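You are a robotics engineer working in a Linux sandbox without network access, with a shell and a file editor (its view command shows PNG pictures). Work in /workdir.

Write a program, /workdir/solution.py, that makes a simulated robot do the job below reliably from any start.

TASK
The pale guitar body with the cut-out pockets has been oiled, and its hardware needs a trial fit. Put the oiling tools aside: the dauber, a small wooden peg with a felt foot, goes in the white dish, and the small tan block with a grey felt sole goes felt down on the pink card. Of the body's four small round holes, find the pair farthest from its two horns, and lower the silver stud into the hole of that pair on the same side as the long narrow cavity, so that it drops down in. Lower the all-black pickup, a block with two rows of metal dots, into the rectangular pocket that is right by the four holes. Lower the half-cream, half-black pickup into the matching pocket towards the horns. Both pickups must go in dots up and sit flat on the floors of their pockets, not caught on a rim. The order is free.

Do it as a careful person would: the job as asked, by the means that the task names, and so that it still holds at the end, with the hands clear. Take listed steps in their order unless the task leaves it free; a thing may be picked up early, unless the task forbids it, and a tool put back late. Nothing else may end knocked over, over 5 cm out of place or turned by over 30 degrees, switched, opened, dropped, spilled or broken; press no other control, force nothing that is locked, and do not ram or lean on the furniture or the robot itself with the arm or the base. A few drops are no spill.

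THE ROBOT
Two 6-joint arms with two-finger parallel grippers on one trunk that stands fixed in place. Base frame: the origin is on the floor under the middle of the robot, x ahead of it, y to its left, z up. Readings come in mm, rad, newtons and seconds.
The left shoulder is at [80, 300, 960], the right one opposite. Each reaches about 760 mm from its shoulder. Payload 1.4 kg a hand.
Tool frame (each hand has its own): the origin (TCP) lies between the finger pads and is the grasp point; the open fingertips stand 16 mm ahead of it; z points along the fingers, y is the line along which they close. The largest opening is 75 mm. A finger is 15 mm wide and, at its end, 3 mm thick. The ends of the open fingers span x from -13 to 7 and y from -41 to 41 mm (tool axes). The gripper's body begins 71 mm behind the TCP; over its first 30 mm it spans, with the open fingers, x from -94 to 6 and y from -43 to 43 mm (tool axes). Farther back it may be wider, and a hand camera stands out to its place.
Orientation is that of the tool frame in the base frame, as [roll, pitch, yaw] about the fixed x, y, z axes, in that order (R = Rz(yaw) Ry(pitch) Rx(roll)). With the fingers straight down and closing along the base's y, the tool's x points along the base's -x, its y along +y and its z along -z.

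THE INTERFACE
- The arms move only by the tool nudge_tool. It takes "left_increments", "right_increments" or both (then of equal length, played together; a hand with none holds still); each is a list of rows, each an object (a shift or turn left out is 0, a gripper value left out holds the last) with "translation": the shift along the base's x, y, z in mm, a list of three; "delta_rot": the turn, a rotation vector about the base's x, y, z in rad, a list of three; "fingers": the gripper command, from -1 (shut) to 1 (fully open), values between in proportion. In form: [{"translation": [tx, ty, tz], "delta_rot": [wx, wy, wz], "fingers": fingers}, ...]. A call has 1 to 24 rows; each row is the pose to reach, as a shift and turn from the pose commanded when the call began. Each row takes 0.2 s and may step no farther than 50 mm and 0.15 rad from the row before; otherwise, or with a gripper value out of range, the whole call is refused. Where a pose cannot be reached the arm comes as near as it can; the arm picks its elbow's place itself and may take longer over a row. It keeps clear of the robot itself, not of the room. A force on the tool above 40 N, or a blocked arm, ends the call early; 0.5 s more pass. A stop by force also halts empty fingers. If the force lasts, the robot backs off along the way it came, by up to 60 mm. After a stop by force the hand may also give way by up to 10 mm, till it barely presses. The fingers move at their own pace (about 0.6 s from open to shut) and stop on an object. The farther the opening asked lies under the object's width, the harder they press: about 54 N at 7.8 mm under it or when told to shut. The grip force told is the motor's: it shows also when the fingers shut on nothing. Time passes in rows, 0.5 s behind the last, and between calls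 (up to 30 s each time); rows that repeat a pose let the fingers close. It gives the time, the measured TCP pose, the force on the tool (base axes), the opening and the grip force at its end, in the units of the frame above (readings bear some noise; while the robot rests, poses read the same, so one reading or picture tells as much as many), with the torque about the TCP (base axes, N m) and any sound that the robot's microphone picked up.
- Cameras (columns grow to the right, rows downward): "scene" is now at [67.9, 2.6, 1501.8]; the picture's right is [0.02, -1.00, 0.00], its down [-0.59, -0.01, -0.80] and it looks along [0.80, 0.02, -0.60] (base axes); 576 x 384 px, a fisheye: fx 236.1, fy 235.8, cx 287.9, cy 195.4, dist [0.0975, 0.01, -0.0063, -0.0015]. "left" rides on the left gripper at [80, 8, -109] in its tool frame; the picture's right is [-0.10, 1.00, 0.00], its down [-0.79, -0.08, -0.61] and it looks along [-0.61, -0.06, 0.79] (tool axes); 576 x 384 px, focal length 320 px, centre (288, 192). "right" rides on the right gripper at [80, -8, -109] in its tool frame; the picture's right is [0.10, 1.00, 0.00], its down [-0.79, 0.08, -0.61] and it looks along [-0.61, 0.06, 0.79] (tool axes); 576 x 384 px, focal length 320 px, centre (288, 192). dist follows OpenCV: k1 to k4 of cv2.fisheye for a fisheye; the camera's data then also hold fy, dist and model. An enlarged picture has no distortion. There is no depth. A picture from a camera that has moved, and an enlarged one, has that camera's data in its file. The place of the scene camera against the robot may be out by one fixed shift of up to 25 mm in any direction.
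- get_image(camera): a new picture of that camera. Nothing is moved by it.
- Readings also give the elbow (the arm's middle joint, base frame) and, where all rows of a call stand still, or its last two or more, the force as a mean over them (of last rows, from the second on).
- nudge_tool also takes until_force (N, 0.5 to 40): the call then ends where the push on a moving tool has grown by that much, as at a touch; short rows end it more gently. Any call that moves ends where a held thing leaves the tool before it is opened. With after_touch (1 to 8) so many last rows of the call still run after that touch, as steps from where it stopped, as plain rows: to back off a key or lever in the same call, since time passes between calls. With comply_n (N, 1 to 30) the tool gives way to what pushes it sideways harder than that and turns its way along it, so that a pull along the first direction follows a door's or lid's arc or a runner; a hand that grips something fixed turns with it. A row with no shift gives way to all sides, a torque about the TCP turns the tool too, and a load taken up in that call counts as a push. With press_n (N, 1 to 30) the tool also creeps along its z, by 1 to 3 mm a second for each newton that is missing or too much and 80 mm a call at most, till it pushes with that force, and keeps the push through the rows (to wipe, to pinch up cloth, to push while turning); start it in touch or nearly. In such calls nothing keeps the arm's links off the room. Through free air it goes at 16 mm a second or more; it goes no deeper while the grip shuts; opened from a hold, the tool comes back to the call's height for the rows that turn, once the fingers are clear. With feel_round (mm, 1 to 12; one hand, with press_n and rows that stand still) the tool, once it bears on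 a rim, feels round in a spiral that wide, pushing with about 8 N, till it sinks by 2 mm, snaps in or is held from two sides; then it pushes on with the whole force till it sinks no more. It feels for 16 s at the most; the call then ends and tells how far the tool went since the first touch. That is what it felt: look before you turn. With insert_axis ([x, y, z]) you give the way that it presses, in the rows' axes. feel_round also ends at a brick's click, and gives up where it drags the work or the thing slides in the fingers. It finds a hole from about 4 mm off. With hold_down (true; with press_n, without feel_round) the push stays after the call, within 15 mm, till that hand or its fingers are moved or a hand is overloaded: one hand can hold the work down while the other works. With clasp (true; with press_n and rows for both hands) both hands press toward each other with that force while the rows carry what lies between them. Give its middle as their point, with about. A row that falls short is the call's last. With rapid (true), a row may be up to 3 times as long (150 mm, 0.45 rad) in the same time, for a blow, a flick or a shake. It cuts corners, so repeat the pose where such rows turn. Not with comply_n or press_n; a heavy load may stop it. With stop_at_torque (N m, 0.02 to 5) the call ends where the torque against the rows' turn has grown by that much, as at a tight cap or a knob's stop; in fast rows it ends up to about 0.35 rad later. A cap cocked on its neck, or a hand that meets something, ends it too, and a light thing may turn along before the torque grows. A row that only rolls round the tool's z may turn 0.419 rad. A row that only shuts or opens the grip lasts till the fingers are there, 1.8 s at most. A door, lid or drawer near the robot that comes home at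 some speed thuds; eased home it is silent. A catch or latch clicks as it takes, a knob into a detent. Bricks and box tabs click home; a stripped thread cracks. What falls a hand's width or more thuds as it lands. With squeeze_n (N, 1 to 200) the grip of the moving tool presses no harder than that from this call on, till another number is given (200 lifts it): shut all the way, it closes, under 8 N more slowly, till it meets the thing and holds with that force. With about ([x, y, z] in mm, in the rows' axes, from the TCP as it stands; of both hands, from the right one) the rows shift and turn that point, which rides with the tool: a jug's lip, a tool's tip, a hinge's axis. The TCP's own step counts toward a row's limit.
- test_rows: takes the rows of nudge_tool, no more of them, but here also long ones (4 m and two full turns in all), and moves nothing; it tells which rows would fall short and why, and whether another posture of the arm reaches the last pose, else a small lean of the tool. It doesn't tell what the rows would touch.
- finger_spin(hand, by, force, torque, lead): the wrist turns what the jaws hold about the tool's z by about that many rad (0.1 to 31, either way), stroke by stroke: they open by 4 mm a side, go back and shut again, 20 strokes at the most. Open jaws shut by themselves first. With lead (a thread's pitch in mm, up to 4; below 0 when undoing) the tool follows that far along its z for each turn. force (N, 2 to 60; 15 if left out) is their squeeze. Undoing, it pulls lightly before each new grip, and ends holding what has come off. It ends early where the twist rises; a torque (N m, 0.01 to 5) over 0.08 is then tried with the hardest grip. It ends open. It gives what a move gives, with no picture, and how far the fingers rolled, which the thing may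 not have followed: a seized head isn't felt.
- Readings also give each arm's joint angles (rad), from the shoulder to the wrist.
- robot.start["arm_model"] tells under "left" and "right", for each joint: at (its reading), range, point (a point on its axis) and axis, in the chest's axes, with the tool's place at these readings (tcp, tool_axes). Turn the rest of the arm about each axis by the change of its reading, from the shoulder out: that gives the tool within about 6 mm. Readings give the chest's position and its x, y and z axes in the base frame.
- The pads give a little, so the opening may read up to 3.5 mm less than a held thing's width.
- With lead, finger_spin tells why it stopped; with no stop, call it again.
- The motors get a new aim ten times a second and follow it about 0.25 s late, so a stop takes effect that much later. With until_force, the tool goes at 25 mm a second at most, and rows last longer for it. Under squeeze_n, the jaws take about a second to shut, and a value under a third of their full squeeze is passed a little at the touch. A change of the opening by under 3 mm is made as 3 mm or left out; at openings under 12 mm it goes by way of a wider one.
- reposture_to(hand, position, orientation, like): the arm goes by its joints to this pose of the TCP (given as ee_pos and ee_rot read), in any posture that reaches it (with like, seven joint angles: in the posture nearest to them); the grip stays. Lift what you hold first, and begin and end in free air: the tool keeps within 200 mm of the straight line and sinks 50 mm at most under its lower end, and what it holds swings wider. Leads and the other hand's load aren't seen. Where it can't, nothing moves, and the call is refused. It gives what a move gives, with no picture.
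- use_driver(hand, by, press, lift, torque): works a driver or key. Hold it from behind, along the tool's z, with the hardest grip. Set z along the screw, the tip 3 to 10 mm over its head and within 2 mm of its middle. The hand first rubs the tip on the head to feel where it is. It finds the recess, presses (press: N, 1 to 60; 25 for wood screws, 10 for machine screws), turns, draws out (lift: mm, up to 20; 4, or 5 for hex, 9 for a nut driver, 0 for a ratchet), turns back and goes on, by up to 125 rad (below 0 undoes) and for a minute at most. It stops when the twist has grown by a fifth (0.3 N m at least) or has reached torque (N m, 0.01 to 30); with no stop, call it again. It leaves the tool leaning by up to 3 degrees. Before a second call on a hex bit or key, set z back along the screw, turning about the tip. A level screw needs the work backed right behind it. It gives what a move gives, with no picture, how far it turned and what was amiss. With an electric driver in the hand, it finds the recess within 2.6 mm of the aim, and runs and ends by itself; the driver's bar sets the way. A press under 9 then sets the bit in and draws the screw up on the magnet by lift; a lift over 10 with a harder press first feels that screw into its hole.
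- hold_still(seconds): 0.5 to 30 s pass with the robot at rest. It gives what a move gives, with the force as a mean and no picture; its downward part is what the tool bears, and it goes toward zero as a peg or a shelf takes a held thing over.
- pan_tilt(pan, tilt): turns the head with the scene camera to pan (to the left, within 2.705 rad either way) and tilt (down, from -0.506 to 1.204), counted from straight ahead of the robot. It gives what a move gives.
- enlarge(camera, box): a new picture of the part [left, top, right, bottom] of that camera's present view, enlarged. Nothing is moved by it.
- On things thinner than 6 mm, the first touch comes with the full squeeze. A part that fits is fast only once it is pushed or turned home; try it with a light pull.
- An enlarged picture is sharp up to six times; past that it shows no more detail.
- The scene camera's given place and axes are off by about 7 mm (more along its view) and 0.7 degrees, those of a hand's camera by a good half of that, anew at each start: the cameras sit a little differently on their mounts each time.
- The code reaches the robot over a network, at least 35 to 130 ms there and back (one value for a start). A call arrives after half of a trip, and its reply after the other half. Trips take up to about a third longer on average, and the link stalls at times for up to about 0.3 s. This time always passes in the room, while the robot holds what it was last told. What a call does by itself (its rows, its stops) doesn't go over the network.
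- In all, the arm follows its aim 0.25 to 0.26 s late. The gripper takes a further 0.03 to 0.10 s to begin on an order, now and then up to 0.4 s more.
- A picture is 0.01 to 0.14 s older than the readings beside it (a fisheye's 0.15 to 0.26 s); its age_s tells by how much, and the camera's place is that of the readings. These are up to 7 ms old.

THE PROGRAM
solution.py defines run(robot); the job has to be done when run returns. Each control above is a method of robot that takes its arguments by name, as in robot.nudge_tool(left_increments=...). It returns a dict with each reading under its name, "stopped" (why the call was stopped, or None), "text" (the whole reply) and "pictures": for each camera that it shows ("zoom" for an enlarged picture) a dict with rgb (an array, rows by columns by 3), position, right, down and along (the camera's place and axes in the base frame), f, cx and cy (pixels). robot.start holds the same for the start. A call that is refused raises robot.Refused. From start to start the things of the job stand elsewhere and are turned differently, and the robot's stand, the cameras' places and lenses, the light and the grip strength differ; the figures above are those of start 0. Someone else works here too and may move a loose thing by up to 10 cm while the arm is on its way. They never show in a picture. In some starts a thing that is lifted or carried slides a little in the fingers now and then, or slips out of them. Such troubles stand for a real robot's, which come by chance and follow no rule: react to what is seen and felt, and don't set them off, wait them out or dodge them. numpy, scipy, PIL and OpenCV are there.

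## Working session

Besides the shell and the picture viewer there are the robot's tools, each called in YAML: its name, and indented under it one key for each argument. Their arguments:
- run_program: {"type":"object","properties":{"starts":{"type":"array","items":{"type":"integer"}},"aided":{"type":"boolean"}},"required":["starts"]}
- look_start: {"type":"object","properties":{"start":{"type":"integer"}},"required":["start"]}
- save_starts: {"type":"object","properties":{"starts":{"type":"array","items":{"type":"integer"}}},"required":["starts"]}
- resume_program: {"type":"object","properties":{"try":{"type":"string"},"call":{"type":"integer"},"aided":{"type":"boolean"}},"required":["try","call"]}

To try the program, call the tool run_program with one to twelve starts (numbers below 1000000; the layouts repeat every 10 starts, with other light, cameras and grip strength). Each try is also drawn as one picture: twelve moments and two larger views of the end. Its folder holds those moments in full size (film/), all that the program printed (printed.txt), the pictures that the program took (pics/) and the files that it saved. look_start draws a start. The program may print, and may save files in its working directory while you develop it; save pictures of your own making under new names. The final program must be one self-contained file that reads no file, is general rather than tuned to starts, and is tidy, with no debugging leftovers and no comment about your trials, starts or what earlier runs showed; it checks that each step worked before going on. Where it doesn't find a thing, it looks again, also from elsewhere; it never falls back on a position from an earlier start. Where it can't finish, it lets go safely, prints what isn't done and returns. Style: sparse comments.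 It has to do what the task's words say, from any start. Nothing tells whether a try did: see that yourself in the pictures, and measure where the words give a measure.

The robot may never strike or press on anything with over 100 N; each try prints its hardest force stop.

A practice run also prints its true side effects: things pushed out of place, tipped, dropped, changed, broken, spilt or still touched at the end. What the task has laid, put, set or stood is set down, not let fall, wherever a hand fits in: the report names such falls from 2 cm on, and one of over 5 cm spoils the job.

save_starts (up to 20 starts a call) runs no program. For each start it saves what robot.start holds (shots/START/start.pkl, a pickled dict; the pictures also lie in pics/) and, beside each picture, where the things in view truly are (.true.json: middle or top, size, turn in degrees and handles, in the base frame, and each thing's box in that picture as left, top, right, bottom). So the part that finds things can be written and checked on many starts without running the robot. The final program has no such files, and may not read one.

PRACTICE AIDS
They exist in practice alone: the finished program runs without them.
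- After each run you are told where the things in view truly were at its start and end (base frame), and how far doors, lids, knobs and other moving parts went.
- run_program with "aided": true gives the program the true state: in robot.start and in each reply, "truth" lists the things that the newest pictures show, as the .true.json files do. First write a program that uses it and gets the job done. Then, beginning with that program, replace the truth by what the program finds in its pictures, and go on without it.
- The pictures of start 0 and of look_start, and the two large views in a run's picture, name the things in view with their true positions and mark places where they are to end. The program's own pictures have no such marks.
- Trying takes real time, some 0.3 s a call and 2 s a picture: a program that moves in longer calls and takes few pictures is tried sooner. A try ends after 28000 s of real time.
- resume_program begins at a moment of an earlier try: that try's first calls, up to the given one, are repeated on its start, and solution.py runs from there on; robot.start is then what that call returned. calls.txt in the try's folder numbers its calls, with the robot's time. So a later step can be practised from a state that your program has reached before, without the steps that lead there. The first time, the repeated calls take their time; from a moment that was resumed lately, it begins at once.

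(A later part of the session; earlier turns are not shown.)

```bash
cd /workdir/dev && cat parts/f_world.py
```

```text
# ---------------------------------------------------------------- what stands where

class World:
    """The bench as the head camera and the hand cameras see it."""

    CORNER, CELLS = np.array([320.0, -740.0]), (300, 740)  # the mapped area, 2 mm to the cell

    def __init__(self, robot):
        self.robot = robot
        self.things = make_things()
        self.dish = self.things[5]
        self.guitar = self.lens = self.plan = None
        self.pan, self.eye_errors = 0.0, {}
        cells = np.indices(self.CELLS).transpose(1, 2, 0)
        self.grid = np.dstack([self.CORNER + 2.0 * cells, np.full(self.CELLS, BENCH)])

    def ground(self, points):
        cell = np.clip(apply(inv(self.guitar), points)[..., :2] + 250.5, 0, 499).astype(int)
        return RELIEF[cell[..., 0], cell[..., 1]]

    def heights(self, margin, but=None):
        """Height map of the guitar and the known things, widened by the margin."""
        heights = self.ground(self.grid)
        for thing in self.things:
            if thing.T is not None and thing is not but:
                points = apply(thing.T, thing.shape.points)
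                corners = ((points[:, :2] - self.CORNER)[:, ::-1] / 2).round().astype(np.int32)
                patch = cv2.fillConvexPoly(np.zeros_like(heights), cv2.convexHull(corners), points[:, 2].max())
                heights = np.maximum(heights, patch)
        return widened(heights, margin / 2)

    def cell(self, points):
        cell = np.clip((points[..., :2] - self.CORNER) / 2 + 0.5, 0, np.array(self.CELLS) - 1).astype(int)
        return cell[..., 0], cell[..., 1]

    def clearance(self, heights, points):
        return (points[..., 2] - heights[self.cell(points)]).min()

    def guitar_model(self, view, T):
        tall = [apply(thing.T, thing.shape.points) for thing in self.things if thing.T is not None]
        hidden = view.cover([apply(T @ inv(self.guitar), points) for points in tall if points[:, 2].max() > TOP + 3])
        return Edges(view, T, *GUITAR_EDGES, hidden)

    def model(self, thing, near, depth=np.inf):
        """A thing's edges up to that depth behind its middle, less those that are hidden while it is near that pose."""
        def edges(view, T):
            points, directions, shades = thing.shape.outline(view, T)
            camera = T @ inv(near)
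            eye, at = inv(camera)[:3, 3], apply(near, points)
            rays = at[:, None] + unit(eye - at)[:, None] * np.arange(5.0, 120, 4)[:, None]
            seen = (self.ground(rays) < rays[..., 2] + 1).all(1) & (points[:, :2] @ unit(inv(T)[:2, 3]) > -depth)
            if self.dish.T is not None and thing is not self.dish:
                wall = np.abs(np.linalg.norm(rays[..., :2] - self.dish.T[:2, 3], axis=2) - 35) < 3
                seen &= ~(wall & (rays[..., 2] < BENCH + DISH_HEIGHT)).any(1)
            nearer = np.linalg.norm((near[:3, 3] - eye)[:2]) - 15
            before = [apply(camera @ other.T, other.shape.points) for other in self.things
                      if other.T is not None and other is not thing and other.grips
                      and (np.linalg.norm((other.T[:3, 3] - eye)[:2]) < nearer or other.T[2, 3] > near[2, 3] + 1)]
            return Edges(view, T, points[seen], directions[seen], shades[seen], view.cover(before))
        return edges

    # ---- head camera

    @property
    def eye_error(self):
        return self.eye_errors.get(self.pan, np.eye(4))

    def aim_head(self, pan):
        self.pan = pan
        self.robot.pan_tilt(pan=pan, tilt=0.8)
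        self.lens = self.robot.get_image(camera="scene")["pictures"]["scene"]

    def head_view(self, centre, reach):
        """Enlarged picture of the head camera round a point."""
        lens = self.lens
        eye = View(lens).told @ self.eye_error
        seen = apply(inv(eye), centre)
        K = np.array([[lens["f"], 0, lens["cx"]], [0, lens["fy"], lens["cy"]], [0, 0, 1]])
        middle = cv2.fisheye.distortPoints((seen[:2] / seen[2]).reshape(1, 1, 2), K, np.array(lens["dist"]))[0, 0]
        half = max(1.05 * lens["f"] * reach / np.linalg.norm(seen), 36)
        middle = np.clip(middle, half, np.array(lens["rgb"].shape[1::-1]) - half)
        reply = self.robot.enlarge(camera="scene", box=[int(v) for v in np.r_[middle - half, middle + half]])
        return View(reply["pictures"]["zoom"])

    def take_tiles(self):
        return [self.head_view(np.array([580.0, y, BENCH]), 270) for y in (-150, 150, -480, 480)]

    def plan_view(self, tiles):
        """The tiles joined into one picture that looks straight down, a millimetre of bench to the pixel."""
        eye = tiles[0].told @ self.eye_error
        strips = []
        for first in range(0, 2 * self.CELLS[0] + 60, 60):
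            x, y = np.mgrid[first:first + 60, :2 * self.CELLS[1]] + self.CORNER[:, None, None]
            seen = apply(inv(eye), np.dstack([x, y, np.full(x.shape, BENCH)]))
            total, weights = 0, 1e-6
            for tile in tiles:
                pixels = tile.pixels(seen)
                weight = np.clip(np.minimum(pixels, tile.size - 1 - pixels).min(-1), 0, None)[..., None] ** 4
                total, weights = total + weight * tile.sample(tile.rgb, pixels), weights + weight
            strips.append(np.uint8(total / weights + 0.5))
        cy, cx = eye[:2, 3] - self.CORNER + 0.5
        view = View({"rgb": np.vstack(strips), "f": eye[2, 3] - BENCH, "cx": cx, "cy": cy, "position": eye[:3, 3],
                     "right": [0, 1, 0], "down": [1, 0, 0], "along": [0, 0, -1]})
        logs = np.log(cv2.GaussianBlur(view.rgb.astype(np.float32), (0, 0), 0.8) + 8)
        tint = np.dstack([logs[..., 1], logs[..., 0] - logs[..., 1], logs[..., 2] - logs[..., 1]])
        view.tint = tint - np.median(tint[140:420:4, 140:-140:4], (0, 1))
        return view

    def match_guitar(self, plan):
        """Rough pose of the guitar, from sliding and turning its outline over the plan view."""
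        cells = self.grid[::2, ::2] + [0, 0, TOP - BENCH]
        light = plan.sample(cv2.GaussianBlur(plan.tint[..., 0], (0, 0), 4), plan.pixels(apply(inv(plan.told), cells)))
        slope = np.dstack(np.gradient(light))
        slope = cv2.GaussianBlur(slope / (np.linalg.norm(slope, axis=2, keepdims=True) + 0.03), (0, 0), 1.2)
        slope = np.pad(slope, ((60, 60), (60, 60), (0, 0)))
        matches = []
        for yaw in np.arange(0, 360, 4) * DEG:
            points, directions = (part @ turn(yaw * UP).T for part in GUITAR_EDGES[:2])
            pattern = np.zeros((121, 121, 2), np.float32)
            np.add.at(pattern, tuple((points[:, :2].T / 4 + 60.5).astype(int)), np.cross(directions, UP)[:, :2])
            merit = cv2.matchTemplate(slope, pattern, cv2.TM_CCORR)
            matches.append((merit.max(), pose(cells[np.unravel_index(merit.argmax(), merit.shape)], yaw * UP)))
        return max(matches, key=lambda match: match[0])[1]

    def survey(self):
        """Looks over the whole bench. At each new pan the guitar, level and of known size, corrects the camera."""
        tiles = self.take_tiles()
        eye, before = tiles[0].told @ self.eye_error, self.guitar
        for anew in (before is None, True):
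            guess = self.match_guitar(self.plan_view(tiles)) if anew else before
            camera, shift = (0.02, 10) if self.pan in self.eye_errors else (1, 3 if anew else 0.1)
            prior = spread([20 * camera] * 3, [0.7 * DEG * camera] * 3,
                           [shift, shift, 0.01], [1e-5, 1e-5, min(shift, 4) * DEG])
            found = fit(tiles[:2], self.guitar_model, lambda x: inv(nudged(eye, x[:6])) @ nudged(guess, x[6:]),
                        prior, [14, 14, 10, 10, 8, 6, 4, 3, 2])
            if found.share > 0.7:
                break
        else:
            raise Failed("the guitar body is not to be seen")
        self.eye_errors[self.pan] = inv(tiles[0].told) @ nudged(eye, found.x[:6])
        self.guitar = nudged(guess, found.x[6:])
        self.plan = self.plan_view(tiles)
        for thing in self.things:
            if thing.T is not None and thing.T[2, 3] > BENCH + 8:  # it rides on the guitar
                thing.T = self.guitar @ inv(before) @ thing.T

    def candidates(self, thing, leeway):
        """Poses at which the plan view has the thing's colours, the likeliest first."""
        plan, step = self.plan, 1 if thing.foot < 10 else 2
        spots = np.dstack([self.grid[..., :2], widened(self.ground(self.grid), thing.foot / 2)])[::step, ::step]
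        seen = apply(inv(plan.told), spots).astype(np.float32)
        turns = [turn(yaw * UP) for yaw in np.arange(0, max(thing.period, DEG), 15 * DEG)]
        merit = np.zeros((len(turns), *spots.shape[:2]), np.float32)
        for points, tint, weight in thing.probes:
            mean, sigma = np.float32(TINTS[tint])
            likeness = np.exp(-0.5 * (((plan.tint - mean) / sigma) ** 2).sum(2) / (leeway if weight > 0 else 1))
            for k, R in enumerate(turns):
                for offset in np.float32(points @ R.T @ plan.told[:3, :3]):
                    merit[k] += weight / len(points) * plan.sample(likeness, plan.pixels(seen + offset))
        best, found = merit.max(0), []
        for _ in range(16):
            at = np.unravel_index(best.argmax(), best.shape)
            found.append((best[at], pose(spots[at], turns[merit[(slice(None), *at)].argmax()])))
            best[np.linalg.norm(spots[..., :2] - spots[at][:2], axis=2) < 11] = -1
        return found

    def refine(self, thing, T, view, eye, reach=6):
        """The thing's pose on its support near T, and the share of its edges that the view shows there."""
        scale = view.f / np.linalg.norm(T[:3, 3] - eye[:3, 3])
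        prior = spread([reach, reach, 0.1], [1e-4, 1e-4, 8 * DEG if thing.period else 1e-4])
        problem = [view], self.model(thing, T), lambda x: inv(eye) @ nudged(T, x), prior
        fits = [fit(*problem, NEAR[4:])]
        fits += [fit(*problem, NEAR[2:], (int(reach * scale) + 2, 2), np.r_[np.zeros(5), yaw * DEG])
                 for yaw in ((0, 6, -6) if thing.period else (0,))]
        found = max(fits, key=lambda one: one.hits)
        return nudged(T, found.x), found.share * (found.hits > 12)

    def inspect(self, thing, T):
        view = self.head_view(T[:3, 3], 90)
        return self.refine(thing, T, view, view.told @ self.eye_error)

    def search(self, thing, leeway):
        rated = []
        for merit, T in self.candidates(thing, leeway):
            T, share = self.refine(thing, T, self.plan, self.plan.told)
            if merit > 0.2 and share > 0.4:
                rated.append((merit + 2 * share, T))
        rated.sort(key=lambda entry: -entry[0])
        return self.confirm(thing, [T for rating, T in rated if rating > rated[0][0] - 0.3], 0.6)

    def confirm(self, thing, guesses, least):
        """Sets the thing's pose by the first guess that a close look bears out."""
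        thing.T = None
        for guess in guesses:
            T, share = self.inspect(thing, guess)
            if share > least:
                thing.T = T
                return True
        return False

    def review(self, seats):
        """Finds each thing where it was or belongs, else anywhere on the bench, also with the head turned aside."""
        missing = list(self.things)
        for pan, leeway in ((0.0, 1), (0.3, 2), (-0.3, 4)):
            self.aim_head(pan)
            try:
                self.survey()
            except Failed as why:
                print(why)
                continue
            for thing in list(missing):
                known = [thing.T] if thing.T is not None else []
                seat = [self.guitar @ seats[thing]] if thing in seats else []
                sunk = known and seat and np.linalg.norm((known[0] - seat[0])[:3, 3]) < 8  # its outline lies in shadow
                least = 0.55 if sunk else 0.7
                if self.confirm(thing, known, least) or self.confirm(thing, seat, 0.65) or self.search(thing, leeway):
                    missing.remove(thing)
            if not missing:
                break
        for thing in missing:
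            print(f"the {thing.name} is not to be seen")
            thing.T = None

    # ---- hand cameras

    def hand_view(self, arm, points=None):
        """A picture of the hand's camera, enlarged round the points if there are any."""
        if points is None:
            view = View(self.robot.get_image(camera=arm.side)["pictures"][arm.side])
        else:
            pixels = arm.lens.pixels(apply(inv(arm.tool @ arm.mount), points))
            low, high = pixels.min(0), pixels.max(0)
            half = arm.lens.size / 2 * np.clip(((high - low + 36) / arm.lens.size).max(), 0.2, 1)
            middle = np.clip((low + high) / 2, half, arm.lens.size - half)
            reply = self.robot.enlarge(camera=arm.side, box=[int(v) for v in np.r_[middle - half, middle + half]])
            view = View(reply["pictures"]["zoom"])
        view.hidden = view.cover([apply(inv(arm.mount), solid) for solid in hand_solids(arm.gap)], int(view.f / 120))
        return view

    def sight(self, arm, views, model, T, prior, reach):
        """Fits a model standing near T together with the arm's errors. Returns its pose, or None if it isn't there."""
        reading = views[0].told @ inv(arm.told_mount)
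        arm.arrive(reading)
        corrected, screws, n = arm.corrector(reading), arm.screws(reading), len(arm.error)

        def search(cov, twist):
            return best_fit(views, model, lambda x: inv(corrected(arm.error + x[:n]) @ arm.mount) @ nudged(T, x[n:]),
                            block_diag(cov, prior), (reach, 3), np.r_[np.zeros(n - 6), twist, np.zeros(6)])
        found = search(arm.cov, np.zeros(6))
        if found.share < 0.7:  # the wrist may have settled otherwise than it reads
            loose = screws * np.array([[0.2], [0.2], [0.3], [1.5], [1], [1]]) * DEG
            cov = arm.cov + block_diag(np.zeros((n - 6, n - 6)), loose.T @ loose + spread([3] * 3, [0] * 3))
            roll = np.r_[0, 0, 0, views[0].told[:3, 2]]
            twists = np.outer((0, 2, -2), screws[3]) if arm.calibrated else np.outer((3, -3, 6, -6), roll)
            other = max((search(cov, twist * DEG) for twist in twists), key=lambda result: result.hits)
            found = other if other.hits > 1.1 * found.hits else found
        if found.share < 0.55 or found.hits < 25:
            return None
        arm.error, arm.cov = arm.error + found.x[:n], found.cov[:n, :n]
        return nudged(T, found.x[n:])

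    def sight_guitar(self, arm, views, reach=18):
        prior = spread([0.2] * 3, [0.05 * DEG] * 3)
        return self.sight(arm, views, self.guitar_model, self.guitar, prior, reach) is not None

    def sight_thing(self, arm, thing, view, reach):
        prior = spread([reach / 2, reach / 2, 0.5], [0.2 * DEG, 0.2 * DEG, 6 * DEG if thing.period else 1e-4])
        distance = np.linalg.norm(thing.T[:3, 3] - (arm.tool @ arm.mount)[:3, 3])
        T = self.sight(arm, [view], self.model(thing, thing.T), thing.T, prior, int(reach * view.f / distance))
        if T is not None:
            thing.T = pose([*T[:2, 3], thing.T[2, 3]], turn_between(thing.T, T)[2] * UP) @ pose(rot=thing.T[:3, :3])
        return T is not None

    def sight_held(self, arm, view):
        """Measures how the thing lies in the fingers: between the pads it may slide down, and seldom swings."""
        thing, pivot = arm.held, pose(PAD)
        own = inv(pivot) @ arm.first_hold
        last = twist_between(pivot, arm.hold @ inv(own))
        down = np.r_[-arm.tool[2, :3], 0, 0, 0]
        grazing = thing.period and unit((inv(arm.hold) @ arm.mount)[:3, 3] - thing.grip_height * UP)[2] < 0.3
        model = self.model(thing, arm.tool @ arm.hold, 0 if grazing else np.inf)  # a far edge then blurs into the near
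        problem = [view], model, lambda x: inv(arm.mount) @ nudged(pivot, x) @ own
        firm, loose = (spread([3, 0.5, 3], np.array([1.2, swing, 1.2]) * DEG) for swing in (0.15, 2))
        millimetre = int(view.f / 130)
        fits = [fit(*problem, firm, [millimetre + 2] * 2 + NEAR[2:], start=last + slide * down)
                for slide in np.arange(-1.5, 10, 1.5)]
        fits.append(best_fit(*problem, loose, (8 * millimetre, 3), last))
        fits = [one for one in fits if one.share > 0.5 and one.hits > 25]
        if not fits:
            raise Failed(f"the {thing.name} does not lie in the fingers as it should")
        found = max(fits, key=lambda one: one.merit - min(np.linalg.norm((one.x - last)[:3]) / 25, 0.12)
                    - 0.03 * (one.x[4] / DEG) ** 2)
        arm.hold = nudged(pivot, found.x) @ own
        thing.T = arm.tool @ arm.hold

    def sight_swing(self, arm):
        """Measures how far a thing that hangs clear has swung between the pads."""
        thing, pivot = arm.held, pose(PAD)
        view = self.hand_view(arm, apply(thing.T, 1.1 * thing.shape.points))
        model, down = self.model(thing, thing.T), np.r_[-arm.tool[2, :3], 0, 0, 0]
        prior, reaches = spread([3, 0.5, 3], np.array([1.2, 0.15, 1.2]) * DEG), [int(view.f / 130) + 2] * 2 + NEAR[2:]
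        rated = []
        for degrees, slide in itertools.product(range(-18, 19, 3), (-1.5, 0, 1.5, 3)):
            own = pose(rot=[0, degrees * DEG, 0]) @ inv(pivot) @ arm.first_hold
            found = fit([view], model, lambda x: inv(arm.mount) @ nudged(pivot, x) @ own, prior, reaches,
                        start=slide * down)
            rated.append((found.merit - np.linalg.norm(found.x[:3]) / 50 - abs(degrees) / 250, own, found.x))
        _, own, x = max(rated, key=lambda entry: entry[0])
        arm.first_hold, arm.hold = pivot @ own, nudged(pivot, x) @ own
        thing.T = arm.tool @ arm.hold

    def sight_seated(self, arm, thing, play):
        """Measures how high and how level a thing lies in an opening that leaves it so much play."""
        view = self.hand_view(arm, apply(thing.T, 1.3 * thing.shape.points))
        self.sight_guitar(arm, [self.hand_view(arm), view])
        prior = spread([play, play, 3], [play * DEG] * 3)
        T = self.sight(arm, [view], self.model(thing, thing.T), thing.T, prior, int(view.f / 30))
        if T is not None:
            thing.T = T

    def calibrate(self, arm):
        """Finds the hand's camera against its own fingers, then the arm's errors against the guitar."""
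        offset = self.guitar[:3, 3] - arm.shoulder
        at = arm.shoulder + unit(offset * [1, 1, 0]) * min(np.linalg.norm(offset[:2]) - 150, 470)
        for height in (110, 80, 140):
            arm.move(arm.eased(pose([*at[:2], TOP + height], hand_axes(arm.azimuth(at), 25 * DEG))), gap=75)
            view = self.hand_view(arm)
            hidden, view.hidden = view.hidden, np.zeros_like(view.hidden)
            edges = finger_edges(arm.gap)
            found = fit([view], lambda v, T: Edges(v, T, *edges), lambda x: inv(nudged(arm.told_mount, x)),
                        spread([5] * 3, [0.4 * DEG] * 3), [20, 20, 14, 10, 8, 6, 4, 3, 2], (20, 2))
            if found.share > 0.6:
                arm.mount, view.hidden = nudged(arm.told_mount, found.x), hidden
                if self.sight_guitar(arm, [view], 66):
                    arm.calibrated = True
                    return
        raise Failed(f"the {arm.side} hand's camera does not find its bearings")
```

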